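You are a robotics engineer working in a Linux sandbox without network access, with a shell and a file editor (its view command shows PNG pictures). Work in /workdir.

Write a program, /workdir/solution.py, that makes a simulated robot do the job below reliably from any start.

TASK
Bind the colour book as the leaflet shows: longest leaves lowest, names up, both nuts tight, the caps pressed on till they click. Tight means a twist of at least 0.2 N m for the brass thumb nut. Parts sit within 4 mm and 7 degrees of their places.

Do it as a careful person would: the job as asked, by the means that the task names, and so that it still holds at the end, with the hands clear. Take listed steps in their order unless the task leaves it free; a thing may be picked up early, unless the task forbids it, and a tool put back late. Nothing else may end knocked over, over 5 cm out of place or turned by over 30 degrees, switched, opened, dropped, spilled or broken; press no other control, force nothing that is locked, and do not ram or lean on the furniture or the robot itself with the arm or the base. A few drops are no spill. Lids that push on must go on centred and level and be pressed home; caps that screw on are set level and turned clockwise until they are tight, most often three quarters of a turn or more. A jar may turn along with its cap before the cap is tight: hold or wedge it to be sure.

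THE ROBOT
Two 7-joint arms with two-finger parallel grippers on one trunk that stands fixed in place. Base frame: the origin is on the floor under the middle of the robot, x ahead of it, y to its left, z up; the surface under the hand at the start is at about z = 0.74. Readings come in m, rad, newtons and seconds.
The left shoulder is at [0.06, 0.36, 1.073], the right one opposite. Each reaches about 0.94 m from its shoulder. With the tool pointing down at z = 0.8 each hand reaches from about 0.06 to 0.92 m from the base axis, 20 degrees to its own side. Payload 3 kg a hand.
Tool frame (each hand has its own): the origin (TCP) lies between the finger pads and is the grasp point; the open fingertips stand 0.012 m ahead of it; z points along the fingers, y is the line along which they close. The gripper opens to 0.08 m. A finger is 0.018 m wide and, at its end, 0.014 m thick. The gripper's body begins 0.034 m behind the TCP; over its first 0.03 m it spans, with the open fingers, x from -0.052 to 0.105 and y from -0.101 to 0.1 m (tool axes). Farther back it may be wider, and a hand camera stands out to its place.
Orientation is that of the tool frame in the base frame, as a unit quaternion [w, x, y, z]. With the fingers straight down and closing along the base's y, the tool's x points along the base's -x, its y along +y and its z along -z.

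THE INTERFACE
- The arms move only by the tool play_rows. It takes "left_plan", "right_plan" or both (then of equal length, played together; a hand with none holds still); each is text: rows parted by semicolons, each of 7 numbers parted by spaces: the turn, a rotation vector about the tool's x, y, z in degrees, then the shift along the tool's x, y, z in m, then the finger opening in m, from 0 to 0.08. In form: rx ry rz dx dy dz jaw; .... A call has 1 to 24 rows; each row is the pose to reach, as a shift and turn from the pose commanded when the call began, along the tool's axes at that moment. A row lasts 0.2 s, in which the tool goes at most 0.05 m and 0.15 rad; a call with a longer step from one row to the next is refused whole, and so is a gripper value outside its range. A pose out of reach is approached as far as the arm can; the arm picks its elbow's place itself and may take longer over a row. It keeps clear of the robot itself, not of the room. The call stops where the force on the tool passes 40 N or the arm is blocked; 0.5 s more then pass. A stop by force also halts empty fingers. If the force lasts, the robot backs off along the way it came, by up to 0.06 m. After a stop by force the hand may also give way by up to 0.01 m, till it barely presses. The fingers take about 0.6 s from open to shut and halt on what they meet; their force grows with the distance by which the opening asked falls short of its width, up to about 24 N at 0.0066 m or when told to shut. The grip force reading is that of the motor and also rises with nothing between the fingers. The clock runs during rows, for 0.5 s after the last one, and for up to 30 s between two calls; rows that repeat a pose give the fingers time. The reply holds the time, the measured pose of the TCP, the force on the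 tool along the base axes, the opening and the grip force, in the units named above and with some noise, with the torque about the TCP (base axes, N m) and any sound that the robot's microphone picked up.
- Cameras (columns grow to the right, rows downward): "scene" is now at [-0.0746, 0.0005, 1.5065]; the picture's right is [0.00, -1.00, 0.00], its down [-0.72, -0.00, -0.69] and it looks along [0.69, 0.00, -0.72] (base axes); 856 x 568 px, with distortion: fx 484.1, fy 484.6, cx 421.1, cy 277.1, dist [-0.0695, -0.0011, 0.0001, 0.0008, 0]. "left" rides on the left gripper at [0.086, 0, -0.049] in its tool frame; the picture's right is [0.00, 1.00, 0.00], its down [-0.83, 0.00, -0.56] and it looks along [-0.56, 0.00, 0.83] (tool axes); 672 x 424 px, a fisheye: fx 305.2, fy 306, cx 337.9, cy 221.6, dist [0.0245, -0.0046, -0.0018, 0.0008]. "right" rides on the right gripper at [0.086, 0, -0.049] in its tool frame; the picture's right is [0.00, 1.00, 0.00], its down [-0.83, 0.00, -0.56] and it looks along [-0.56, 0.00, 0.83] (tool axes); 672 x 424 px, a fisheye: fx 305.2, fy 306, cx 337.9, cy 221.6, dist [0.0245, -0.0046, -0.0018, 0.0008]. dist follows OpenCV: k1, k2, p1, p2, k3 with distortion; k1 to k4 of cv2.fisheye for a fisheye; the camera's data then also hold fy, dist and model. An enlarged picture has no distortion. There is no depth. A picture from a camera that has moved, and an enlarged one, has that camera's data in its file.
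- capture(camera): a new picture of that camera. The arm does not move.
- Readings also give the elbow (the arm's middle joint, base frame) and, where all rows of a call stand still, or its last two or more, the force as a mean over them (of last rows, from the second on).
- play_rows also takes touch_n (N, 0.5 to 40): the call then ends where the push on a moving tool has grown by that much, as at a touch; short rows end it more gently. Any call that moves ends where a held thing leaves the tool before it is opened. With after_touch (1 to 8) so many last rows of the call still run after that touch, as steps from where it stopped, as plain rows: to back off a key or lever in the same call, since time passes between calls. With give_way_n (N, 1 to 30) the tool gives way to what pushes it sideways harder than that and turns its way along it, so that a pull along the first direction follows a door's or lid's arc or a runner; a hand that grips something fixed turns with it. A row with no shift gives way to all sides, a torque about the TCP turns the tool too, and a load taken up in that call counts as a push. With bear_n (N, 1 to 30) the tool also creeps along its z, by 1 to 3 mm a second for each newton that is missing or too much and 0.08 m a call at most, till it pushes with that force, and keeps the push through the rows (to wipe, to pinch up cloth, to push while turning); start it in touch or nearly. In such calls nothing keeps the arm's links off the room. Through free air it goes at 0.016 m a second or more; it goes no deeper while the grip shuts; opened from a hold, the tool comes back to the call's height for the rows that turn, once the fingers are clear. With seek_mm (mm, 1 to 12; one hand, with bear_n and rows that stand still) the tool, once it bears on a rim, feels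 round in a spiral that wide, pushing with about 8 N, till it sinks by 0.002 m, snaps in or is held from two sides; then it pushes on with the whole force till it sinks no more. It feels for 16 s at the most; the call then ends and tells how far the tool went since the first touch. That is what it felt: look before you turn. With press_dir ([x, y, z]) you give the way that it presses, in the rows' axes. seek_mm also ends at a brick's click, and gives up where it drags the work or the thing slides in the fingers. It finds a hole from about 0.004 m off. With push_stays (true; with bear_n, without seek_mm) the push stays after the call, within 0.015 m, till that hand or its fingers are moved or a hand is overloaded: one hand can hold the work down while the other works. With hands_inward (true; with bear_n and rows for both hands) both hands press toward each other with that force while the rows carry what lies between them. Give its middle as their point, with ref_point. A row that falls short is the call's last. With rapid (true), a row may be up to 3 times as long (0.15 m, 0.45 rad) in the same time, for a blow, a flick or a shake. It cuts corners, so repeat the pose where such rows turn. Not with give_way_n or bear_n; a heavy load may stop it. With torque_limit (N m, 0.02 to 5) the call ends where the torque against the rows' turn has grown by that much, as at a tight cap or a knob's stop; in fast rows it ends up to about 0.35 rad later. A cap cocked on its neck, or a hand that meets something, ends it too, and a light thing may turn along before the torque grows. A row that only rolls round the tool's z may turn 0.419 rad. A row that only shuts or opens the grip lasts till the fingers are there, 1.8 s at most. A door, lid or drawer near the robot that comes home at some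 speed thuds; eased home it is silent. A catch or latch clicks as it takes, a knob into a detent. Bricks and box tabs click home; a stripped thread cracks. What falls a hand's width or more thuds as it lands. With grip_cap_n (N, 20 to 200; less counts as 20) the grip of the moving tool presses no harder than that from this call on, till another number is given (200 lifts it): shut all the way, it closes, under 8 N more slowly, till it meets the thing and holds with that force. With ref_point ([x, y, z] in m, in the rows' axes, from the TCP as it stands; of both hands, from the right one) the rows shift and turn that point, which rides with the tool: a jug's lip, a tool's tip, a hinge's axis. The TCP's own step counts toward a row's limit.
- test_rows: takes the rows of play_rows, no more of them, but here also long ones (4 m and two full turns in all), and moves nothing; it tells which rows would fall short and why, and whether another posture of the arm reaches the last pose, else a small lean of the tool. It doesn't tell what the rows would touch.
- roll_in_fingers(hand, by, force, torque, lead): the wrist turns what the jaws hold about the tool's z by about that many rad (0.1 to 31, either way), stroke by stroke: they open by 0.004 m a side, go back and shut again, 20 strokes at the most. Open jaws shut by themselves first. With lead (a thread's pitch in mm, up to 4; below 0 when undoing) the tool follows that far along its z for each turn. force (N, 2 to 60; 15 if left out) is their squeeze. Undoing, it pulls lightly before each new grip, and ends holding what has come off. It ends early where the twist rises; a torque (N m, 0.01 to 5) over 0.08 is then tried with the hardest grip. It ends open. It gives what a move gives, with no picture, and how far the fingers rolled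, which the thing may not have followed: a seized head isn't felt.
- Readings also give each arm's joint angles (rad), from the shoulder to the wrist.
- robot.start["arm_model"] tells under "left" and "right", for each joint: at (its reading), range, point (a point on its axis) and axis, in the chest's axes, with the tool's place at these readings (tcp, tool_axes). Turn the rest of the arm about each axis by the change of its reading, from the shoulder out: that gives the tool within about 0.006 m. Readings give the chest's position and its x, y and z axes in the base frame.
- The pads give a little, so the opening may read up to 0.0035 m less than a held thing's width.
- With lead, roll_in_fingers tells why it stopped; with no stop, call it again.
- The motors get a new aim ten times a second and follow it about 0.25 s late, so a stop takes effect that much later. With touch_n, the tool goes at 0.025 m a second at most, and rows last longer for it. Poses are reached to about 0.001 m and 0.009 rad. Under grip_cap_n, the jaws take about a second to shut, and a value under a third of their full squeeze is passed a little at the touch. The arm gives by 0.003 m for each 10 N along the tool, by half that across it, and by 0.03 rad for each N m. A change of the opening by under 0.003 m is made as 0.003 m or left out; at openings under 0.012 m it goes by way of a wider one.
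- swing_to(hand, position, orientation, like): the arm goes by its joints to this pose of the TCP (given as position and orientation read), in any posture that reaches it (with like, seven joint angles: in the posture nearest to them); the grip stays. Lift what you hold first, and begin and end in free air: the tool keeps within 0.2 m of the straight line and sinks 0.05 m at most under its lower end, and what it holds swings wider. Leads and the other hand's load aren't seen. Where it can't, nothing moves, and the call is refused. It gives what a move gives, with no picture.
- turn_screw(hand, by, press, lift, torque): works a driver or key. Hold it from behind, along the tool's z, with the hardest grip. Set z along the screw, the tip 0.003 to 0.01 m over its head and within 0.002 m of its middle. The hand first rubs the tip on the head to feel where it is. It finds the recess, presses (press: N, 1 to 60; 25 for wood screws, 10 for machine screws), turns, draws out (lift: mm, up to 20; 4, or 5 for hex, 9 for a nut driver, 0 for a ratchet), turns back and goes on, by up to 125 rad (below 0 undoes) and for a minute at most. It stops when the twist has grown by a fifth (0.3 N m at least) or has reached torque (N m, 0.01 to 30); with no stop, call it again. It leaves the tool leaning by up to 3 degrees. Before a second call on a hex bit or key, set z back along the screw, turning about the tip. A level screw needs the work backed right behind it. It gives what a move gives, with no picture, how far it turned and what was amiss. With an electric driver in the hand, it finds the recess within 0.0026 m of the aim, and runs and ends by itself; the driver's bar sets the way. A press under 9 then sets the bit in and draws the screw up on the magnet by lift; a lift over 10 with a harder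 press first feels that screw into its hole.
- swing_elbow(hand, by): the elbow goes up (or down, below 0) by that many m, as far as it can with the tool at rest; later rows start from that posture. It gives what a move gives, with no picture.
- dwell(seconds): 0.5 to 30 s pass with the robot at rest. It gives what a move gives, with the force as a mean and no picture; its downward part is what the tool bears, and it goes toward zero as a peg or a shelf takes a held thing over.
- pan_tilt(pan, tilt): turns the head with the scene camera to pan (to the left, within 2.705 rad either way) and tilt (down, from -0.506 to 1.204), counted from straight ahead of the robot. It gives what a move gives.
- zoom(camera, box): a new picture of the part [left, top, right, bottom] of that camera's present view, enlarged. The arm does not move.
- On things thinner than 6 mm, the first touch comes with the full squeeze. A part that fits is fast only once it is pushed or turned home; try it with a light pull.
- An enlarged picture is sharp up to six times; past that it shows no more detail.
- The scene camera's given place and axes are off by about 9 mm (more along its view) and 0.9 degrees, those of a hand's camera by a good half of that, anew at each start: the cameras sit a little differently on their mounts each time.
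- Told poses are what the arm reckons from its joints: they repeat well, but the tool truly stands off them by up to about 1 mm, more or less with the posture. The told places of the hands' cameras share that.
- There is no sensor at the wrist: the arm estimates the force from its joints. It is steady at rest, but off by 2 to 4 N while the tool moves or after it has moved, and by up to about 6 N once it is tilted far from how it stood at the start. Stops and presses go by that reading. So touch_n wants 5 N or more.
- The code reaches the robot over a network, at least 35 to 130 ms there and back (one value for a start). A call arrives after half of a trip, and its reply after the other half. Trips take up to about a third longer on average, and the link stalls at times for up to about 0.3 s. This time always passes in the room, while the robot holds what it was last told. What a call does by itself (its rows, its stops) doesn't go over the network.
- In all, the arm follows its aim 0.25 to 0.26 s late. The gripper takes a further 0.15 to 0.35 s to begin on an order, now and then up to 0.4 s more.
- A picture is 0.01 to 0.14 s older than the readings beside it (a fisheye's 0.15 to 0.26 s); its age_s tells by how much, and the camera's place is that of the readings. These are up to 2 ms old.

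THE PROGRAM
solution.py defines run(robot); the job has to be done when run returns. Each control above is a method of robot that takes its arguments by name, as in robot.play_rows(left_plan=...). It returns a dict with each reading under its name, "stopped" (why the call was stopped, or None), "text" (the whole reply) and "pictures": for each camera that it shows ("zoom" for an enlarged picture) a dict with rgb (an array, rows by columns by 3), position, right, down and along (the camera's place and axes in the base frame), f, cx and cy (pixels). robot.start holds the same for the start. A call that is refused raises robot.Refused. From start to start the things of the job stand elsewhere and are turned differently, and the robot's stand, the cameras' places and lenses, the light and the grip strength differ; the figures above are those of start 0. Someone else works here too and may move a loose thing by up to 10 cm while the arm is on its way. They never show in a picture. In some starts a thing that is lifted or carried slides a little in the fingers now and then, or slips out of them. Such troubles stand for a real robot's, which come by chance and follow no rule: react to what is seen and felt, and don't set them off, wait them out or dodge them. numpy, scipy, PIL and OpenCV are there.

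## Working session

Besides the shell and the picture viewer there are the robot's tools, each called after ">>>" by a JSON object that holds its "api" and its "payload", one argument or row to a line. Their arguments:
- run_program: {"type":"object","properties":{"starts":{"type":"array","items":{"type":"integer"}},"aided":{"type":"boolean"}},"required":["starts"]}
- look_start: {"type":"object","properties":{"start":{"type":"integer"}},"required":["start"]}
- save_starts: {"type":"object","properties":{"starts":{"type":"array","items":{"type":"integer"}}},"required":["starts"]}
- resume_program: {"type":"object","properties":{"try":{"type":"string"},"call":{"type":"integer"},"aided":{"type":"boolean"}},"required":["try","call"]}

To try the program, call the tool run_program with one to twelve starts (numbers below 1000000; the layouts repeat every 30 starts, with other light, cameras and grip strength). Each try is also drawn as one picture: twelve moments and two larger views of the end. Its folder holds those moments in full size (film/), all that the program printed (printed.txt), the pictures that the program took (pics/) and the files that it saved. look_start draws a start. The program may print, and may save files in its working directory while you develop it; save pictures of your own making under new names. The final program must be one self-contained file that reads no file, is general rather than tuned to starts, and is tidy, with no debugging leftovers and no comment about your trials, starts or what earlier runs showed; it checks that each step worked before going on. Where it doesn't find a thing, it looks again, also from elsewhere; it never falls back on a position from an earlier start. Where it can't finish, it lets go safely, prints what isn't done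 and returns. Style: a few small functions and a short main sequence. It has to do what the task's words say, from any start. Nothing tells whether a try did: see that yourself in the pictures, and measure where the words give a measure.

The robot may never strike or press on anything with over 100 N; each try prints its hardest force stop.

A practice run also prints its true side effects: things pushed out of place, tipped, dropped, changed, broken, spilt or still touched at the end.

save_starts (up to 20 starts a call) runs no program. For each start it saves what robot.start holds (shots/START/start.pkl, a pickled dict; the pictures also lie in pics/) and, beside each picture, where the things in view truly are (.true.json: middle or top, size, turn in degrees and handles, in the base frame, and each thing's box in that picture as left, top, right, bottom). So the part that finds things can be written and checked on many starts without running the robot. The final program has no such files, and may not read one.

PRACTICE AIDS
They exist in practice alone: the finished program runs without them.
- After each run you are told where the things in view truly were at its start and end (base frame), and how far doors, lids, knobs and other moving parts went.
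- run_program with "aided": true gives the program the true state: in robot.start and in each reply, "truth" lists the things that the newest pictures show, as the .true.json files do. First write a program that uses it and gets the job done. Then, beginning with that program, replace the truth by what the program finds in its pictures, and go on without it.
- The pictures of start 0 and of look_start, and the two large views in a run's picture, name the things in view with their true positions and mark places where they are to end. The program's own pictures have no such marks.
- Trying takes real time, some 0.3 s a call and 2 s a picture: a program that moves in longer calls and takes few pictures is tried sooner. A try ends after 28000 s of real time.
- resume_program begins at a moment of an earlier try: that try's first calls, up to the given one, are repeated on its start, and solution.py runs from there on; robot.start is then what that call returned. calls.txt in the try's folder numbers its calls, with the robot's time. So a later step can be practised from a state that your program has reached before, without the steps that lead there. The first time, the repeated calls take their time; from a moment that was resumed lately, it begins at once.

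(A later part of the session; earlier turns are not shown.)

```bash
cd /workdir && sed -n 481,960p solution.py
```

```text
def fit_board(view, board, posts=POSTS, doubt=0.008):
    """The board's frame from a close picture of some of its posts' tips, or None if they are not there."""
    about = frame(posts.mean(0))
    edges = np.vstack([ring(post - drop * UP, radius, 24) for post in posts - about[:3, 3]
                       for drop, radius in ((0.0013, POST_RADIUS), (0, POST_RADIUS - 0.00115))])
    edges = edges[view.sees(carry(board @ about, edges[:, :3]), 12)]
    if len(edges) < 40 * min(len(posts), 2):
        return None
    several = len(posts) > 1
    T = best_shift(view, edges, board @ about, doubt, 0.0003, 600 * doubt * several)
    freedom = [1e-6, 1e-6, 0.02, 0.002, 0.002, 0.001] if several else [1e-6, 1e-6, 1e-6, 0.002, 0.002, 1e-6]
    T, good = fit_edges(view, edges, T, freedom, (0.0007, 0.0005, 0.0005))
    return T @ np.linalg.inv(about) if good.mean() > 0.86 - 0.06 * len(posts) else None


# ---------------------------------------------------------------- the arms

LONGEST_STRETCH = 0.712


def pad_corner(lean):
    """The finger pads' lowest corner in the tool frame; for an upright hand, the middle of their lower edge."""
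    return np.array([-0.009 * np.clip(lean / 8, -1, 1), 0, 0.013])


def hand_boxes(jaw):
    """The half of the hand at y > 0 as boxes in the tool frame: housing, two cameras, finger, finger tip and wrist."""
    w = jaw / 2
    return np.array([[(-0.024, 0, -0.1), (0.024, 0.101, -0.034)],
                     [(-0.052, 0, -0.08), (-0.02, 0.016, -0.04)],
                     [(0.06, 0, -0.07), (0.102, 0.016, -0.039)],
                     [(-0.01, w + 0.006, -0.034), (0.01, w + 0.026, -0.014)],
                     [(-0.009, w, -0.014), (0.009, w + 0.014, 0.012)],
                     [(-0.05, 0, -0.25), (0.05, 0.05, -0.1)]])


def beside_hand(pose, points):
    """Points in the tool frame, mirrored to the half at y > 0."""
    points = carry(np.linalg.inv(pose.matrix), points)[:, None]
    points[..., 1] = np.abs(points[..., 1])
    return points


def clearance(pose, jaw, points):
    """How near the hand comes to any of these points."""
    points, (low, high) = beside_hand(pose, points), hand_boxes(jaw).transpose(1, 0, 2)
    return np.linalg.norm(np.maximum(np.maximum(low - points, points - high), 0), axis=2).min()


def intrusion(pose, shut, gape, points):
    """How far short of a pose these points would stop the hand on its way in, at any opening between these two."""
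    points, low, high = beside_hand(pose, points), hand_boxes(shut)[:, 0], hand_boxes(gape)[:, 1]
    ahead = ((points > low - 0.0015) & (points < high + 0.0015))[..., :2].all(2)
    return np.max(ahead * (high[:, 2] - points[..., 2]), initial=0)


def post_lines(board, posts=POSTS):
    return carry(board, np.vstack([np.linspace(post * [1, 1, 0], post, 24) for post in posts]))


def leg(start, end, speed=1.0):
    """Poses for the rows from one pose to another, starting and ending softly."""
    turn = np.linalg.norm(end.angles - start.angles)
    count = int(max(np.linalg.norm(end.position - start.position) / 0.044, turn / 7.6) / speed) + 1
    shares = np.cumsum([0.5] + [1.0] * (count - 1) + [0.4, 0.1])
    return [start.towards(end, share) for share in shares / shares[-1]]


class Arm:
    def __init__(self, robot, side):
        self.robot, self.side = robot, side
        self.outward = 1 if side == "left" else -1
        self.shoulder = np.array([0.06, 0.36 * self.outward, 1.073])
        self.pose, self.jaw, self.held = Pose(None, 140.0 * self.outward, 0.0), 0.08, 0.0
        self.source, self.sounds = None, ""
        self.read(robot.start)
        self.aim = self.T
        self.mount = np.linalg.inv(self.T) @ camera_frame(robot.start["pictures"][side])
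        self.lens = robot.start["pictures"][side]
        self.fix = np.zeros(6)
        self.board = None
        self.partner = None

    def call(self, control, **arguments):
        try:
            reply = getattr(self.robot, control)(**arguments)
        except self.robot.Refused as refusal:
            raise Trouble(f"the robot refuses {control}: {refusal}") from None
        self.sounds += str(reply.get("heard", ""))
        return reply

    def read(self, reply):
        w, *xyz = reply[self.side + "_orientation"]
        self.T = np.eye(4)
        self.T[:3, :3] = Rotation.from_quat([*xyz, w]).as_matrix()
        self.T[:3, 3] = reply[self.side + "_position"]
        self.pose = self.pose_of(self.T)
        self.width = reply[self.side + "_width"]
        self.force = np.array(reply[self.side + "_force"])
        self.joints = reply[self.side + "_joint angles"]
        self.stopped = reply["stopped"]

    def pose_of(self, T):
        yaw, roll, pitch = Rotation.from_matrix((T @ FINGERS_DOWN)[:3, :3]).as_euler("ZXY", degrees=True)
        return Pose(T[:3, 3].copy(), wrap(yaw, self.pose.yaw), -pitch, roll)

    @property
    def asked(self):
        return self.pose_of(self.aim)

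    def plan(self, rows):
        """The text for rows given as (pose, opening); their turns are counted on past half a turn."""
        steps = [(step_between(self.aim, pose.matrix), jaw) for pose, jaw in rows]
        for (before, _), (step, _) in zip(steps, steps[1:]):
            if np.linalg.norm(step[:3] - before[:3]) > np.pi:
                step[:3] -= 2 * np.pi * unit(step[:3])
        return {self.side + "_plan": "; ".join(
            " ".join(f"{v:.5f}" for v in (*np.degrees(step[:3]), *step[3:], jaw)) for step, jaw in steps)}

    def can_reach(self, *poses):
        reply = self.call("test_rows", **self.plan([(pose, self.jaw) for pose in poses]))
        return "would fall short" not in reply["text"]

    def can_visit(self, poses):
        """Whether the hand can come down to these poses one after another; its joints' ends depend on the way."""
        self.take_turn()
        way = [self.asked]
        for pose in poses:
            above = pose.at_height(0.87)
            way += [way[-1].towards(above, share) for share in (0.3, 0.65, 1)] + [pose, above]
        return self.can_reach(*way[1:])

    def play(self, rows, **options):
        self.jaw = rows[-1][1]
        reply = self.call("play_rows", **self.plan(rows), **options)
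        self.read(reply)
        self.partner.read(reply)
        if self.stopped:
            self.partner.aim = self.partner.T
        if "out of reach" in reply["text"] and self.off(rows[-1][0]) > 0.002:
            self.stopped = self.stopped or "out of reach"
        self.aim = self.T if self.stopped else rows[-1][0].matrix
        if self.held and self.width < self.held - 0.005:
            self.held = 0.0
            raise Trouble("a part slipped out of the fingers")

    def go(self, target, jaw=None, speed=1.0, **options):
        """Move in a straight line; tells whether the hand got there without being stopped."""
        jaw = self.jaw if jaw is None or self.held else jaw
        for pieces in range(len(leg(self.asked, target, speed)) // 21 + 1, 0, -1):
            poses = leg(self.asked, self.asked.towards(target, 1 / pieces), speed)
            self.play([(pose, jaw) for pose in poses + poses[-1:]][:24], **options)
            if self.stopped:
                return False
        return True

    def off(self, target):
        """How far the fingers' surroundings are from where a pose would have them."""
        turn = np.radians(np.linalg.norm(self.pose.angles - target.angles))
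        return np.linalg.norm(self.pose.position - target.position) + 0.04 * turn

    def recheck(self, share):
        """In free air: take up a share of the difference between where the hand is and where it was sent."""
        self.aim = nudged(self.aim, step_between(self.aim, self.T) * share)

    def reach(self, target, jaw=None, within=0.004):
        """Move through free air, and correct till the hand is there."""
        for _ in range(3):
            self.go(target, jaw)
            there = self.off(target) < within
            self.recheck(0.3 if there else 1.0)
            if there:
                return
            if self.off(target) > 0.008 or np.linalg.norm(self.force) > 12:
                break
        if self.off(target) > max(within, 0.005):
            raise Trouble(f"the {self.side} hand does not get to {target.position.round(3)}")

    def detour(self, target):
        """A pose to go by if the straight line is out of reach: the arm draws in, or turns sooner or later."""
        start = self.asked
        limit = max(LONGEST_STRETCH, self.stretch(start), self.stretch(target)) + 0.001
        middle, inward = start.towards(target, 0.5).position, (self.shoulder - target.position) * [1, 1, 0]
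        for k, (turned, pull) in enumerate(itertools.product((0.5, 0, 1), np.arange(0, 0.3, 0.02))):
            via = Pose(middle + pull * inward, *start.towards(target, turned).angles)
            if max(map(self.stretch, leg(start, via) + leg(via, target))) < limit:
                return [via] if k else []
        return []

    def cross(self, target, jaw=None, within=0.004):
        for via in self.detour(target):
            self.go(via, jaw)
        self.reach(target, jaw, within)

    def travel(self, target, jaw=None, within=0.004, height=0.87):
        """Rise, cross over and come down."""
        if abs(self.joints[2]) > 1.5:
            self.park()
        height = max(height, target.position[2])
        if self.pose.position[2] < height - 0.02:
            self.reach(self.pose.at_height(height))
        if target.position[2] < height - 0.02:
            self.cross(target.at_height(height), jaw)
        self.cross(target, jaw, within)

    def skim(self, poses, obstacles, gap):
        """Carry a thing low through these poses, unless the hand would come too near to obstacles or overreach."""
        way = [pose for ends in zip(poses, poses[1:]) for pose in leg(*ends, 0.2)]
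        if all(clearance(pose, self.width, obstacles) > gap and self.stretch(pose) < LONGEST_STRETCH + 0.002
               for pose in way):
            for pose in poses:
                if not self.go(pose):
                    return
                self.recheck(0.3)

    def fingers(self, jaw):
        self.held = 0.0
        self.play([(self.asked, jaw)] * 2)

    def grip(self, least, most):
        """Shut the fingers; tells whether they hold a thing of about the expected size."""
        self.fingers(0.0)
        if least < self.width < most:
            self.held, self.source = self.width, self.pose
        return bool(self.held)

    def let_go(self):
        """Put back what the hand holds where it was taken from, and stand aside."""
        if self.held:
            self.travel(self.source.shifted(0.02 * UP))
            self.go(self.source.shifted(0.0005 * UP), speed=0.1, touch_n=7)
        if 0.003 < self.width and self.jaw < 0.07 and self.pose.position[2] < 0.85:
            self.fingers(self.width + 0.007)
        self.park()

    def park(self):
        """Stand aside; go by the joints if the way is barred, the elbow has wandered or the wrist has flipped."""
        rest = Pose(np.array([0.62, 0.46 * self.outward, 0.98]), 40.0 * self.outward, 10.0)
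        if self.off(rest) > 0.02:
            self.go(self.pose.at_height(max(self.pose.position[2], 0.93)))
            if self.pose.position[2] < 0.85:
                raise Trouble(f"the {self.side} hand does not get up")
            for pose in self.detour(rest) + [rest]:
                self.go(pose)
        if self.off(rest) > 0.02 or abs(self.joints[2]) > 0.4 or abs(self.joints[4]) > 1.5:
            self.swing(rest)
        self.aim = self.T
        if self.off(rest) > 0.02:
            raise Trouble(f"the {self.side} hand does not get out of the way")

    def swing(self, rest):
        """Take the usual posture at the resting pose; the yaw is counted afresh from there."""
        x, y, z, w = Rotation.from_matrix(rest.matrix[:3, :3]).as_quat()
        reply = self.call("swing_to", hand=self.side, position=rest.position.tolist(), orientation=[w, x, y, z],
                          like=[0.15, 0.2, 0.0, 2.1, 0.0, 0.8, -2.2])
        self.pose = rest
        self.read(reply)

    def take_turn(self):
        self.partner.park()

    def look(self, points=None):
        """A new picture, enlarged round the points if some are given."""
        if points is None:
            picture = self.call("capture", camera=self.side)["pictures"][self.side]
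        else:
            uv = View(self.lens).project(points, nudged(self.T @ self.mount, self.fix))
            size = np.array(self.lens["rgb"].shape[1::-1])
            half = np.clip(np.ptp(uv, axis=0).max() / 2 + 8, 50, 160)
            middle = np.clip((uv.min(0) + uv.max(0)) / 2, half, size - 1 - half)
            box = [int(v) for v in (*(middle - half), *(middle + half))]
            picture = self.call("zoom", camera=self.side, box=box)["pictures"]["zoom"]
        return View(picture, self.fix, self.T, self.width)

    @property
    def eye(self):
        return nudged(self.T @ self.mount, self.fix)[:3, 3]

    def note_board(self, board):
        self.board = self.partner.board = board

    def within_reach(self, pose):
        """The pose, drawn towards the shoulder as far as need be."""
        while self.stretch(pose) > LONGEST_STRETCH:
            pose = pose.shifted((self.shoulder - pose.position) * [0.01, 0.01, 0])
        return pose

    def bearing(self, place):
        return heading(np.asarray(place) - self.shoulder)

    def can_turn_to(self, pose):
        return -15 < (pose.yaw - self.bearing(pose.position)) * self.outward < 275

    def looking_at(self, place, distance, yaw=0.0, lean=28.0):
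        """The pose with a place in the middle of the camera's picture."""
        return pose_putting(carry(nudged(self.mount, self.fix), [0, 0, distance]), np.asarray(place), yaw, lean)

    def stretch(self, pose):
        """How far the wrist is from the shoulder at best; the arm's straight length is 0.719 m."""
        axis = pose.matrix[:3, 2]
        line = pose.position - 0.207 * axis - self.shoulder
        along = line @ axis
        return np.hypot(along, np.linalg.norm(line - along * axis) - 0.088)


# ---------------------------------------------------------------- getting to know the place

def hole_pixels(view, hole):
    """Where the middle of a hole lies in a picture, or None."""
    sight = hole - view.T[:3, 3]
    if tilt_of(-sight / np.linalg.norm(sight)) > 48 or not view.sees(hole + 0.008 * spokes(6)).all():
        return None
    T, good = fit_edges(view, ring(np.zeros(3), HOLE_RADIUS), frame(hole), [1e-6] * 3 + [0.003] * 3, (0.002, 0.001))
    middle = view.project(T[:3, 3])
    return middle if good.mean() > 0.75 else None


def camera_fix(views, pairs):
    """The camera's true seat on its mount, from pairs of holes seen in several views; also the pixels' misfit."""
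    ends = np.array([[0, -PITCH / 2, 0], [0, PITCH / 2, 0]])
    holes = np.vstack([carry(T, ends) for T in pairs])
    sightings = []
    for view in views:
        for seen, (k, pair) in itertools.product(hole_pairs(view), enumerate(pairs)):
            agreement = seen[:3, 1] @ pair[:3, 1]
            if np.linalg.norm(seen[:3, 3] - pair[:3, 3]) < 0.04 and abs(agreement) > 0.99:
                middles = [hole_pixels(view, hole) for hole in carry(seen, ends * np.sign(agreement))]
                if all(middle is not None for middle in middles):
                    sightings += [(view, 2 * k + end, middle) for end, middle in enumerate(middles)]
    if len(sightings) < 30:
        return None, np.inf
    groups = [(view, [k for v, k, _ in sightings if v is view], np.array([p for v, _, p in sightings if v is view]))
              for view in views]

    def misses(x):
        places = holes + np.c_[x[7:].reshape(-1, 2), np.full(len(holes), x[6])]
        return np.concatenate([(view.project(places[ks], nudged(view.told, x[:6])) - pixels).ravel()
                               for view, ks, pixels in groups if ks])

    x = least_squares(lambda x: np.r_[misses(x), x[6] / 0.0003, x[7:] / 0.05], np.zeros(7 + 2 * len(holes)),
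                      loss="soft_l1", f_scale=0.7, x_scale=0.001).x
    return x[:6], np.median(np.abs(misses(x)))


def leaf_heads(view):
    """Hole pairs that have a leaf's head round them."""
    return [T for T in hole_pairs(view) if any(
        fit_plate(view, Plate(LENGTHS[-1], T @ frame([0, 0, 0], turn)), LOOSE) for turn in (0, 180))]


def calibrate(arm):
    """Look at the leaves' holes from several sides to learn how the hand's camera really sits."""
    for x, y in ((0.74, 0.22), (0.70, 0.12), (0.78, 0.32), (0.62, 0.25)):
        arm.travel(arm.looking_at([x, y * arm.outward, LEAF_REST], 0.25))
        pairs = leaf_heads(arm.look())
        pairs = sorted(pairs, key=lambda T: abs(T[1, 3] - y * arm.outward))[:8]
        if len(pairs) < 3:
            continue
        middle = np.mean([T[:3, 3] for T in pairs], axis=0) * [1, 1, 0] + [-0.02, 0, LEAF_REST]
        middle[0] = min(middle[0], 0.76)
        views = []
        for dx, dy, yaw, lean in ((0, 0.06, 0, 25), (0.04, -0.06, 0, 28), (-0.06, 0, 0, 20), (0, 0, 0, 2),
                                  (0, 0, 60, 10), (-0.02, 0, 120, 10), (-0.02, 0, 80, 32)):
            arm.travel(arm.looking_at(middle + [dx, dy * arm.outward, 0], 0.185, yaw * arm.outward, lean))
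            views.append(arm.look())
        fix, misfit = camera_fix(views, pairs)
        if misfit < 0.35:
            arm.fix = fix
            return
    raise Trouble(f"the {arm.side} camera finds no leaves to calibrate on")


def spot_board(arm):
    """Look for the posts from one place after another; gives the board's frame by the clearest sight of them."""
    best = (0.3, None)
    for x, y in ((0.76, 0.0), (0.76, 0.12), (0.76, -0.12), (0.68, 0.05), (0.68, -0.05)):
        arm.travel(arm.looking_at([x, y, PLAIN_TIP], 0.2, 0, 30))
        best = max(best, find_board(arm.look()), key=lambda found: found[0])
        if best[0] > 0.5:
            break
    if best[1] is None:
        raise Trouble("the board's posts are not to be seen")
    return best[1]


def locate_board(arm, posts=POSTS):
    """Measure the tips of some posts from close by with this arm's own camera."""
    arm.take_turn()
    for attempt, (distance, lean) in enumerate(((0.105, 28), (0.12, 36), (0.11, 22), (0.105, 28))):
        guess = spot_board(arm) if arm.board is None or attempt > 1 else arm.board
        tips = carry(guess, POSTS)
        arm.travel(arm.looking_at(tips.mean(0), distance, heading(guess[:, 0]), lean), jaw=max(arm.jaw, 0.03))
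        board = fit_board(arm.look(tips * 1.25 - tips.mean(0) * 0.25), guess, posts, 0.024 if attempt else 0.008)
        if board is not None:
            arm.note_board(board)
            return
    raise Trouble("the board's posts are not to be made out")


def survey(arm, places):
    """The plates that lie about as seen from over these places; where sightings differ, the closest and best counts."""
    found = []
    for x, y in places:
        arm.travel(arm.looking_at([x, y, LEAF_REST], 0.25), jaw=0.08)
        view = arm.look()
        found += [(np.linalg.norm(plate.middle - view.T[:3, 3]), plate) for plate in find_plates(view)]
    found.sort(key=lambda item: item[0] - 2 * item[1].fit)
    plates = distinct([plate for distance, plate in found if distance < 0.35])
    return plates


def distinct(plates):
    kept = []
    for plate in plates:
        if all(np.linalg.norm(plate.middle - other.middle) > 0.02 for other in kept):
            kept.append(plate)
    return kept


def mistaken(view, seen, other):
    """Whether what looks like a plate is another one; on a stack, only its name tells it from the leaf below."""
    gaps = view.project([seen.T[:3, 3], seen.middle]) - view.project([other.T[:3, 3], other.middle])
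    if np.linalg.norm(gaps, axis=1).min() > 8:
        return False
    return other.seat is None or other.length == seen.length or not shows_name(view, seen)


def sight_plate(bench, plate, spot, distance, guess):
    """Look down on a spot; gives the best match for a plate there that is none of the others, or None."""
    arm = bench.nearest(spot)[0]
    arm.take_turn()
    arm.travel(arm.within_reach(arm.looking_at(spot, distance, lean=22.0)), jaw=0.08)
    view, others = arm.look(), bench.others(plate)
    guesses = [pair @ frame([0, 0, 0], turn) @ frame([0, 1.5 * PITCH * plate.is_bar, 0])
               for pair in hole_pairs(view, LEAF_REST + 0.01, 0.005) + hole_pairs(view, PLAIN_TIP) for turn in (0, 180)]
    guesses += [guess] + [other.T @ frame([0, 0, plate.thick]) for other in others if other.seat is not None][-2:]
    found = [fit_askew(view, Plate(plate.length, T)) for T in guesses if np.linalg.norm(T[:3, 3] - spot) < 0.18]
    found = [seen for seen in found
             if seen and seen.fit > 0.88 and not any(mistaken(view, seen, other) for other in others)]
    seen = max(found, key=lambda seen: (seen.lies_at(guess, 0.012), seen.fit), default=None)
    if seen and seen.is_bar:
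        seen.T = seen.T @ frame([0, 0, 0], 180 * (seen.T[0, 0] < 0))
    elif seen:
        seen.redness, seen.name_up = redness_of(view, seen), shows_name(view, seen)
    return seen


def seek_plate(bench, plate, near):
    """Look for a plate near a place and then all over the tray, where it may lie on anything; two views must agree."""
    spots = [carry(bench.board, [x, y, 0]) for x in (-0.15, -0.03) for y in np.linspace(-0.36, 0.36, 7)]
    for spot in [near] + sorted(spots, key=lambda spot: np.linalg.norm(spot - near)):
        first = sight_plate(bench, plate, spot, 0.23, plate.T)
        second = first and sight_plate(bench, plate, first.middle, 0.175, first.T)
        if second and second.lies_at(first.T, 0.012):
            return second
    raise Trouble(f"{plate.name} is not to be found")


def take_stock(bench):
    """Get to know the cameras and the board, and find the leaves and the bar."""
    bench.plates, lengths = [], Counter([*LENGTHS, *LENGTHS, BAR_LENGTH])
    for back, sides in ((0.10, (0.15, 0.29)), (0.17, (0.05, 0.22, 0.38))):
        for arm in bench.arms:
            arm.take_turn()
            if not arm.fix.any():
                calibrate(arm)
            if arm.board is None:
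                locate_board(arm)
            x, y = arm.board[:2, 3]
            bench.plates = distinct(survey(arm, [(x - back, y + arm.outward * side) for side in sides]) + bench.plates)
        found = Counter(plate.length for plate in bench.plates)
        if found == lengths:
            break
    bench.plates = [plate for plate in bench.plates if found[plate.length] <= lengths[plate.length]]
    for length in (lengths - Counter(plate.length for plate in bench.plates)).elements():
        bench.plates.append(seek_plate(bench, Plate(length, bench.board), bench.board[:3, 3]))
    for plate in bench.plates:
        plate.rest = plate.T
```

```bash
cd /workdir && sed -n 961,1420p solution.py
```

```text
# ---------------------------------------------------------------- stacking the leaves and the bar

PAD_DEPTH = 0.003
CLEAR = THREAD_TIP + 0.008


def rest_points(plates):
    """Points along the two rests on which each leaf lay."""
    return np.vstack([carry(leaf.rest, [x, y, -LEAF_THICK]) for leaf in plates if not leaf.is_bar
                      for x in (LEAF_HEAD - FIRST_REST - 0.0035, LEAF_HEAD - leaf.length + 0.012)
                      for y in np.linspace(-0.015, 0.015, 5)])


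@dataclass
class Grip:
    """Where the pads' lowest corner takes a plate (in its frame), and the hand's yaw from the plate's, and lean.

    The tip is how far the plate's far edge is raised at its seat, which lets the arm reach farther."""
    point: np.ndarray
    turn: float
    lean: float
    tip: float = 0.0

    def on(self, T, arm):
        attitude = arm.pose_of(T @ Pose(np.zeros(3), self.turn, self.lean).matrix)
        yaw = wrap(attitude.yaw, arm.bearing(T[:3, 3]) + 140 * arm.outward)
        return pose_putting(pad_corner(self.lean), carry(T, self.point), yaw, attitude.lean, attitude.roll)

    def at(self, seat):
        return seat @ frame([-BAR_THICK / 2 * np.radians(self.tip), 0, 0], pitch=-self.tip)


def grips_for(plate, arm):
    """Ways to hold a plate by its long sides, the handiest first, none so far back that its posts are out of sight."""
    depth = -plate.thick - PAD_DEPTH
    if plate.is_bar:
        return [Grip(np.array([0, 0, depth]), -90 * arm.outward, lean, tip)
                for tip in (0, 2, 4) for lean in (25, 33, 42)]
    handy = min(plate.length / 2 - LEAF_HEAD, 0.045) + 0.005
    return [Grip(np.array([-back, 0, depth]), 0.0, lean) for lean in (25, 33, 40)
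            for back in np.arange(handy, min(plate.length - LEAF_HEAD - 0.003, 0.029 + 0.002 * lean), 0.006)]


def choose_grip(bench, plate, seat):
    """The first arm and grip that are in reach and clear of the posts, both where the plate lies and at its seat."""
    def room(way):
        arm, grip = way
        poses = [grip.on(T, arm) for T in (plate.T, arm.board @ grip.at(seat))]
        gaps = [clearance(pose, plate.gape, post_lines(arm.board)) - 0.009 for pose in poses]
        return min(0, *gaps, *(LONGEST_STRETCH - arm.stretch(pose) for pose in poses))

    return max(((arm, grip) for arm in bench.nearest(plate.middle) for grip in grips_for(plate, arm)), key=room)


def head_of(plate):
    """Points that frame a plate's holes."""
    corners = plate.corners * [1, 1.2, 1] + np.outer([1, 1, 0, 0], [0.006, 0, 0])
    corners[:, 0] = np.maximum(corners[:, 0], -0.035)
    return carry(plate.T, corners)


def take_plate(arm, plate, grip):
    """Come down on a plate from just above and shut the fingers; gives its frame in the tool's."""
    pose = grip.on(plate.T, arm)
    arm.reach(pose.shifted(0.014 * UP), within=0.002)
    arm.go(pose, touch_n=10)
    if arm.off(pose) > 0.007 or not arm.grip(0.8 * plate.width, plate.width + 0.0025):
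        raise Trouble(f"{plate.name} is not to be gripped")
    held = np.linalg.inv(arm.T) @ plate.T
    held[1, 3] -= carry(held, grip.point)[1]
    return held


def hover(arm, plate, grip):
    arm.take_turn()
    arm.travel(grip.on(plate.T, arm).shifted(0.025 * UP), jaw=plate.gape, height=CLEAR + 0.016)


def pick_plate(arm, plate, grip):
    """Look at a plate once more and take it."""
    hover(arm, plate, grip)
    seen = fit_plate(arm.look(head_of(plate)), plate, LYING, (0.004, 0.002, 0.001), doubt=0.15)
    if seen is None:
        raise Trouble(f"{plate.name} is no longer where it was")
    return take_plate(arm, seen, grip)


def release(arm):
    arm.fingers(arm.width + 0.007)
    arm.reach(arm.asked.at_height(CLEAR + 0.016))


def pose_for(arm, held, place):
    """The pose that brings a held plate's frame onto another."""
    return arm.pose_of(place @ np.linalg.inv(held))


def seen_in_hand(arm, view, plate, held):
    guess = Plate(plate.length, arm.T @ held)
    seen = fit_plate(view, guess, HELD_CROSSWISE if plate.is_bar else HELD, (0.005, 0.003, 0.0015, 0.001), doubt=0.15)
    return seen and np.linalg.inv(arm.T) @ seen.T


def short_of(board, plate, seat, back=0.028):
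    """A plate's frame just before and over the tips of its posts."""
    return board @ frame([-back, 0, CLEAR + plate.thick - BOARD - seat[2, 3]]) @ seat


def carry_low(arm, plate, held, seat):
    """Carry a plate low along its row, across the front of the tray and up its stack; so it lies open if it slips.

    A hand that leans far cannot come as near to the robot, and crosses higher up the stacks."""
    lane = np.array([-0.175, 0, 0.022 + plate.thick]) + max(arm.asked.lean - 28, 0) * np.array([0.004, 0, 0.0008])
    row = carry(np.linalg.inv(arm.board), (arm.T @ held)[:3, 3])[1]
    places = [arm.board @ frame(lane - plate.corners.mean(0) + [0, y, 0]) for y in (row, seat[1, 3])]
    poses = [pose_for(arm, held, place) for place in (*places, short_of(arm.board, plate, seat))]
    arm.skim([arm.asked.at_height(poses[0].position[2]), *poses], post_lines(arm.board), 0.007)


def line_up(arm, plate, held, seat):
    """Hold a plate just short of its posts and measure both in one picture; gives its frame in the tool's."""
    posts = POSTS[np.abs(POSTS[:, 1] - seat[1, 3]) < (0.05 if plate.is_bar else 0.02)]
    for back in (0.028, 0.036, 0.044):
        short = short_of(arm.board, plate, seat, back)
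        arm.travel(pose_for(arm, held, short), height=pose_for(arm, held, short).position[2])
        view = arm.look(np.vstack([head_of(Plate(plate.length, short)), carry(arm.board, posts + [0.01, 0, 0])]))
        seen, board = seen_in_hand(arm, view, plate, held), fit_board(view, arm.board, posts)
        if seen is not None and board is not None:
            arm.note_board(board)
            return seen
    raise Trouble(f"{plate.name} and its posts are not to be made out")


def thread_on(arm, plate, held, seat):
    """Bring a held plate's holes over their posts, slide it down them and let it go just over its seat."""
    for _ in range(3):
        held = line_up(arm, plate, held, seat)
        down = pose_for(arm, held, arm.board @ seat)
        tips = down.shifted((PLAIN_TIP - BOARD - seat[2, 3] + plate.thick) * UP)
        arm.reach(tips.shifted(0.006 * UP), within=0.0015)
        arm.go(tips.shifted(-0.003 * UP), speed=0.1, touch_n=15)
        now = seen_in_hand(arm, arm.look(head_of(Plate(plate.length, arm.T @ held))), plate, held)
        if not arm.stopped and now is not None and np.linalg.norm(step_between(held, now)[3:]) < 0.002:
            arm.go(down.shifted((PAD_DEPTH + 0.002) * UP), speed=0.2, touch_n=15)
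            return release(arm)
        held = held if now is None else now
        arm.reach(tips.shifted(0.012 * UP))
    raise Trouble(f"{plate.name} does not go over its posts")


def is_seated(arm, plate, seat):
    """Whether the hand's camera sees a plate lie flat on its seat, and not just the leaf below it."""
    guess = Plate(plate.length, arm.board @ seat)
    seen = fit_plate(arm.look(head_of(guess)), guess, HELD, doubt=0.15)
    return seen is not None and -(0.007 if plate.is_bar else 0.003) < step_between(guess.T, seen.T)[5] < 0.003


def stray_grips(plate):
    """Grips all along a plate, with the hand either way round."""
    ends = np.linspace(0.004, plate.length - 0.012, 10) - plate.length / 2
    for (turn, lean), along in itertools.product(((0, 0), (0, 12), (0, 25), (0, 40), (180, 0), (180, -22)), ends):
        point = plate.corners.mean(0) + along * plate.lengthwise - (plate.thick + PAD_DEPTH) * UP
        awkwardness = 0.007 * abs(along) + 0.00003 * abs(lean) + 0.001 * bool(turn)
        yield awkwardness, Grip(point, turn + heading(plate.lengthwise), lean)


def bring_home(bench, plate):
    """Take a stray plate wherever the fingers have most room beside it, and lay it on its rest again."""
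    ground = patch(frame([*plate.middle[:2], MAT - 0.0015]), [-0.16, -0.14], [0.16, 0.14], 0.004)
    obstacles = np.vstack([ground, post_lines(bench.board), patch(bench.board, *BOARD_OUTLINE),
                           rest_points(bench.plates), *(other.top for other in bench.others(plate))])
    ways = []
    for arm, stray in itertools.product(bench.arms, (plate.levelled(0.0), plate.levelled(0.14))):
        for cost, grip in stray_grips(plate):
            poses = [grip.on(T, arm) for T in (stray.T, plate.rest)]
            if all(arm.stretch(pose) < LONGEST_STRETCH and arm.can_turn_to(pose) for pose in poses):
                short = [intrusion(pose, plate.width - 0.002, plate.gape, obstacles) for pose in poses]
                grip.point += min(short[0] + 0.002, PAD_DEPTH + 0.0012) * UP
                cost += 0.003 * sum(np.linalg.norm(poses[0].position - place) < 0.02 for place in bench.fumbled)
                ways.append((cost + max(short), arm, stray, grip))
    if not ways:
        raise Trouble(f"{plate.name} lies out of reach")
    _, arm, stray, grip = min(ways, key=lambda way: way[0])
    bench.fumbled.append(grip.on(stray.T, arm).position)
    hover(arm, stray, grip)
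    down = pose_for(arm, take_plate(arm, stray, grip), plate.rest)
    arm.travel(down.shifted(0.014 * UP), height=CLEAR + 0.03)
    arm.go(down.shifted(0.0015 * UP), speed=0.2, touch_n=10)
    release(arm)


def turn_over(bench, leaf):
    """Take a leaf by its far end, hang its head behind its first rest and lever it over that, turning in the pads."""
    arm, grip = bench.nearest(leaf.middle)[0], Grip(np.array([LEAF_HEAD - leaf.length + 0.007, 0, -0.011]), 0.0, 33)
    hover(arm, leaf, grip)
    pivot, poses = carry(take_plate(arm, leaf, grip), grip.point + [0.004, 0, 0.0085]), []
    for slope in np.linspace(109, 7, 18):
        sin, cos = np.sin(np.radians(slope)), np.cos(np.radians(slope))
        lever = leaf.length - 0.011 - min(0.006 / sin, FIRST_REST)
        place = [LEAF_HEAD - FIRST_REST - lever * cos + 0.0025 * sin, 0, lever * sin + 0.0025 * cos - LEAF_THICK]
        poses.append(pose_putting(pivot, carry(leaf.rest, place), heading(leaf.rest[:, 0]) + 180 * arm.outward,
                                  -19 - 19 * slope / 109))
    start = poses[0].shifted(0.007 * leaf.rest[:3, 0])
    arm.travel(start.shifted(0.012 * UP), within=0.002, height=CLEAR + leaf.length + 0.01)
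    arm.go(start, speed=0.2, touch_n=10)
    arm.play([(pose, 0.0) for pose in poses])
    release(arm)


def recover(bench, plate, seat):
    """Find a plate that went astray and get it back on its rest, name up, unless it turns out to be on its seat."""
    arm, near = bench.nearest((bench.board @ seat)[:3, 3])[0], bench.mishap
    with suppress(Trouble):
        locate_board(arm)
    if is_seated(arm, plate, seat):
        plate.seat = seat
        return
    for _ in range(4):
        seen = seek_plate(bench, plate, near)
        plate.T, near = seen.T, carry(plate.rest, plate.corners.mean(0))
        if plate.lies_at(bench.board @ seat, 0.005) and seen.name_up:
            plate.seat = seat
            return
        if not plate.lies_at(plate.rest, 0.006):
            bring_home(bench, plate)
        elif not seen.name_up:
            turn_over(bench, plate)
        else:
            return
    raise Trouble(f"{plate.name} does not get back on its rest")


def lay_plate(bench, plate, seat):
    """Take a plate to its seat, which is given in the board's frame."""
    if bench.mishap is not None:
        recover(bench, plate, seat)
    if plate.seat is None:
        arm, grip = choose_grip(bench, plate, seat)
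        held = pick_plate(arm, plate, grip)
        carry_low(arm, plate, held, grip.at(seat))
        thread_on(arm, plate, held, grip.at(seat))
        if not is_seated(arm, plate, seat):
            raise Trouble(f"{plate.name} is not seen on its seat")
        plate.seat = seat


# ---------------------------------------------------------------- finding the nuts and caps

def brassiness(colours):
    orange, yellow = colours[..., 0] - colours[..., 1], colours[..., 1] - colours[..., 2]
    glare = np.maximum(colours[..., 0] - np.log(212), 0)
    return cv2.GaussianBlur(np.minimum(yellow - orange, yellow + 3 * orange - 0.3) + 3 * glare, (0, 0), 0.8)


def darkness(colours):
    return cv2.GaussianBlur(-colours.max(-1), (0, 0), 0.8)


@dataclass(frozen=True)
class Kind:
    """A round part. Its rims are (radius, height over the grip's middle, way their face looks); the first two
    bound the wall that is gripped. Its middle lies at one point of the tool to mount it, at another to turn it."""
    name: str
    rims: tuple
    likeness: object
    mount_point: tuple
    turn_point: tuple

    @property
    def radius(self):
        return self.rims[0][0]

    def depth(self, axes):
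        """How far the part reaches below its middle when its axis points this way."""
        axes = np.asarray(axes).T
        return np.max([radius * np.hypot(axes[0], axes[1]) - height * axes[2] for radius, height, _ in self.rims], 0)


NUT = Kind("nut", ((0.0127, 0.005, 1), (0.0127, -0.005, -1), (0.0075, -0.010, -1), (0.0036, 0.005, 1),
                   (0.0036, -0.010, -1)), brassiness, (-0.004, 0, 0.008), (0, 0, 0.008))
CAP = Kind("cap", ((0.0071, 0.0045, 1), (0.0071, -0.0075, -1), (0.004, 0.0075, 1), (0.0033, -0.0075, -1)),
           darkness, (-0.007, 0, 0.0118), (0, 0, 0.0095))


@dataclass(eq=False)
class Part:
    """A nut or cap, with its axis towards its top, and a picture of the ground round it."""
    kind: Kind
    middle: np.ndarray
    axis: np.ndarray
    ground: View = None

    @property
    def is_upright(self):
        return tilt_of(self.axis) < 15

    @property
    def hull(self):
        across = Rotation.align_vectors([self.axis], [UP])[0].apply(spokes(12))
        return np.vstack([self.middle + radius * across + height * self.axis for radius, height, _ in self.kind.rims])

    def moved(self, T):
        return Part(self.kind, carry(T, self.middle), T[:3, :3] @ self.axis)


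class EdgeMap:
    """How clear an edge a picture has at each spot round a place, for each of eight directions."""
    STEP, HALF = 0.00025, 128

    def __init__(self, view, place):
        self.eye, self.range = view.T[:3, 3], np.linalg.norm(place - view.T[:3, 3])
        self.facing = Rotation.align_vectors([place - self.eye], [UP])[0].as_matrix()
        ticks = np.arange(-self.HALF, self.HALF) * self.STEP
        points = place + np.stack(np.broadcast_arrays(ticks[:, None], ticks, 0.0), -1) @ self.facing.T
        du, dv = np.gradient(cv2.GaussianBlur(view.colours(points), (0, 0), 0.8), axis=(0, 1))
        slopes = np.array([np.linalg.norm(du * c + dv * s, axis=2) for c, s, _ in spokes(16)[:8]])
        self.sharp = np.tanh(np.maximum(slopes - 0.7 * np.roll(slopes, 4, 0), 0) / 0.06) * view.sees(points)
        self.soft = self.sharp

    def soften(self, blur):
        size = blur / self.STEP
        widened = ndimage.maximum_filter(self.sharp, (1, int(size) | 1, int(size) | 1))
        self.soft = ndimage.gaussian_filter(widened, (0, size / 2, size / 2))

    def cells(self, points):
        X = (points - self.eye) @ self.facing
        return X[..., :2] / X[..., 2:] * self.range / self.STEP + self.HALF

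    def support(self, points, tangents):
        cells = self.cells(points)
        run = self.cells(points + 1e-4 * tangents) - cells
        direction = np.round(np.arctan2(-run[..., 0], run[..., 1]) / np.pi * 8).astype(int) % 8
        cells = np.clip(np.round(cells).astype(int), 0, 2 * self.HALF - 1)
        return self.soft[direction, cells[..., 0], cells[..., 1]]


def contours(kind, middles, axes, eye):
    """For many poses of a part: points on its rims and flanks, their tangents, and whether the eye sees them."""
    sight = unit(eye - middles)
    facing, aside = (axes * sight).sum(1)[:, None], unit(np.cross(axes, sight))
    middles, axes, aside, ahead = (v[:, None] for v in (middles, axes, aside, np.cross(aside, axes)))
    pieces = []
    for k, (radius, height, face) in enumerate(kind.rims):
        c, s = spokes(int(8 + 1200 * radius)).T[:2, :, None]
        seen = (face * facing > 0.15) | ((s.T > 0.05) & (k < 2) & (face * facing > -0.9))
        pieces.append((middles + height * axes + radius * (c * aside + s * ahead), c * ahead - s * aside, seen))
    heights = np.linspace(kind.rims[0][1], kind.rims[1][1], 7)[1:-1, None]
    for side in (-kind.radius, kind.radius):
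        seen = np.abs(facing + 0 * heights.T) < 0.9
        pieces.append((middles + heights * axes + side * aside, axes + 0 * heights, seen))
    return [np.hstack(column) for column in zip(*pieces)]


def fit_part(views, kind, middles, axes, fixed=np.zeros(3), sway=1.0):
    """Improve many guesses by chance steps, none along `fixed`; gives the best part and how well it matches."""
    maps, chance = [EdgeMap(view, middles.mean(0)) for view in views], np.random.default_rng(0)

    def match(middles, axes):
        shares = []
        for edges in maps:
            points, tangents, seen = contours(kind, middles, axes, edges.eye)
            shares.append((edges.support(points, tangents) * seen).sum(1) / (seen.sum(1) + 10))
        return np.mean(shares, axis=0)

    for blur, kept in ((1.5, 200), (1.1, 120), (0.8, 60), (0.6, 30), (0.4, 15), (0.3, 8), (0.3, 4)):
        for edges in maps:
            edges.soften(blur / 1000)
        best = np.argsort(-match(middles, axes))[:kept]
        shifts, turns = chance.normal(0, 0.0006 * blur, (2, len(best), max(20, 1200 // kept), 3))
        shifts[:, 0] = turns[:, 0] = 0
        middles = middles[best, None] + shifts - (shifts @ fixed)[..., None] * fixed
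        axes = unit(axes[best, None] + sway * turns / kind.radius)
        scores = match(middles.reshape(-1, 3), axes.reshape(-1, 3)).reshape(len(best), -1)
        middles, axes = (v[np.arange(len(best)), scores.argmax(1)] for v in (middles, axes))
    best = scores.max(1).argmax()
    return Part(kind, middles[best], axes[best], views[0]), scores.max()


def seen_near(view, part, fixed=None, least=0.4, sway=1.0):
    """The part as one picture shows it close to where it is thought to be, or None.

    One picture leaves one direction open; unless another is given, that is the line of sight."""
    fixed = unit(part.middle - view.T[:3, 3] if fixed is None else fixed)
    shifts = np.random.default_rng(0).normal(0, 0.002, (600, 3))
    middles = part.middle + shifts - np.outer(shifts @ fixed, fixed)
    seen, score = fit_part([view], part.kind, middles, np.tile(part.axis, (600, 1)), fixed, sway)
    return seen if score > least else None


def book_heights(board, points):
    """How high the board and the stacked leaves stand over the tray at these points."""
    x, y, _ = np.moveaxis(carry(np.linalg.inv(board), points), -1, 0)
    (front, right), (back, left) = BOARD_OUTLINE
    leaves = sum(x > LEAF_HEAD - length for length in LENGTHS) * (np.abs(np.abs(y) - 1.5 * PITCH) < LEAF_WIDTH / 2)
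    return (BOARD - MAT + leaves * (x < LEAF_HEAD) * LEAF_THICK) * (front < x) * (x < back) * (right < y) * (y < left)


def book_points(board):
    """Points in the stacked book, its board and its bar, and wherever the nuts and caps may be on their posts."""
    points = patch(board, *BOARD_OUTLINE, 0.007)
    leaves = [points + np.outer(book_heights(board, points) + MAT - BOARD, share * UP) for share in (0.5, 1)]
    fittings = [carry(board, [0, post[1], z] + radius * spokes(12)) for post, kind in zip(POSTS, (NUT, CAP, CAP, NUT))
                for z in (0.048, 0.055, 0.063) for radius in (POST_RADIUS, kind.radius)]
    return np.vstack([*leaves, *fittings, Plate(BAR_LENGTH, board @ frame((BAR_SEAT - BOARD) * UP)).top])


def around(place, reach):
    return place + reach * np.vstack([np.eye(3), -np.eye(3)])


def examine(arm, kind, place):
    """Look at a place from above and from two sides; gives the part that rests there, or None."""
    views = []
    for turn, lean, distance in ((0, 30, 0.16), (120, -15, 0.18), (240, -15, 0.18)):
        pose = arm.within_reach(arm.looking_at(place, distance, arm.bearing(place) + turn * arm.outward, lean))
        near_book = clearance(pose, 0.04, book_points(arm.board)) < 0.02
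        arm.travel(pose.shifted(0.025 * near_book * UP), jaw=0.04, height=0.845 + 0.025 * near_book)
        views.append(arm.look(around(place, 0.042)))
    chance, count = np.random.default_rng(0), 9000
    axes = unit(chance.normal(size=(count, 3)))
    axes[::6], axes[1::12] = UP, -UP
    middles = place + chance.uniform(-0.009, 0.009, (count, 3))
    grounds = [TABLE, MAT] if place[2] < BOARD else MAT + book_heights(arm.board, place + kind.radius * axes)
    middles[:, 2] = chance.choice(grounds, count) + 0.001 + kind.depth(axes)
    part, score = fit_part(views, kind, middles, axes)
    return part if score > 0.47 else None


def blobs(view, kind, board):
    """Places where a spot of this kind's size and colour stands out, with how clearly it does."""
    points = view.from_above(MAT + 0.004, 0.2, 0.001)[0]
    points[..., 2] += book_heights(board, points)
    likeness = kind.likeness(view.colours(points))
    disc = cv2.getStructuringElement(cv2.MORPH_ELLIPSE, (9, 9))
    core = cv2.GaussianBlur(likeness, (0, 0), 4) if kind is NUT else cv2.erode(likeness, disc)
    offsets = np.round(spokes(12)[:, :2] * (kind.radius + 0.0075) * 1000).astype(int)
    strength = np.sort([core - np.roll(likeness, k, (0, 1)) for k in offsets], axis=0)[2] * view.sees(points)
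    tops = (strength == ndimage.maximum_filter(strength, 15)) & (strength > 0.25)
    return list(zip(points[tops], strength[tops]))


def likely_places(views, kind, board):
    """Where loose parts of a kind may lie, the likeliest first: a spot counts for more if two views agree on it."""
    found = sorted((blob for view in views for blob in blobs(view, kind, board)), key=lambda blob: -blob[1])
    ranked = []
    for place, _ in found:
        if all(np.linalg.norm(place - other) > 0.015 for _, other in ranked):
            alike = [(strength, other) for other, strength in found if np.linalg.norm(place - other) < 0.015]
            ranked.append((sum(strength for strength, _ in alike[:2]), np.mean([other for _, other in alike], axis=0)))
    ranked.sort(key=lambda item: -item[0])
    return [place for score, place in ranked if score > 0.4 and place[0] < board[0, 3] + LEAFLET
            and np.linalg.norm((carry(board, POSTS) - place)[:, :2], axis=1).min() > 0.017]


def find_parts(bench, wanted):
    """Look over the table, one stretch after another, till as many loose parts are found as `wanted` lists."""
    found = []
    for arm, sides in ((bench.right, (0.25, 0.43)), (bench.right, (0.10, 0.34, 0.52)), (bench.left, (0.12, 0.32))):
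        arm.take_turn()
```

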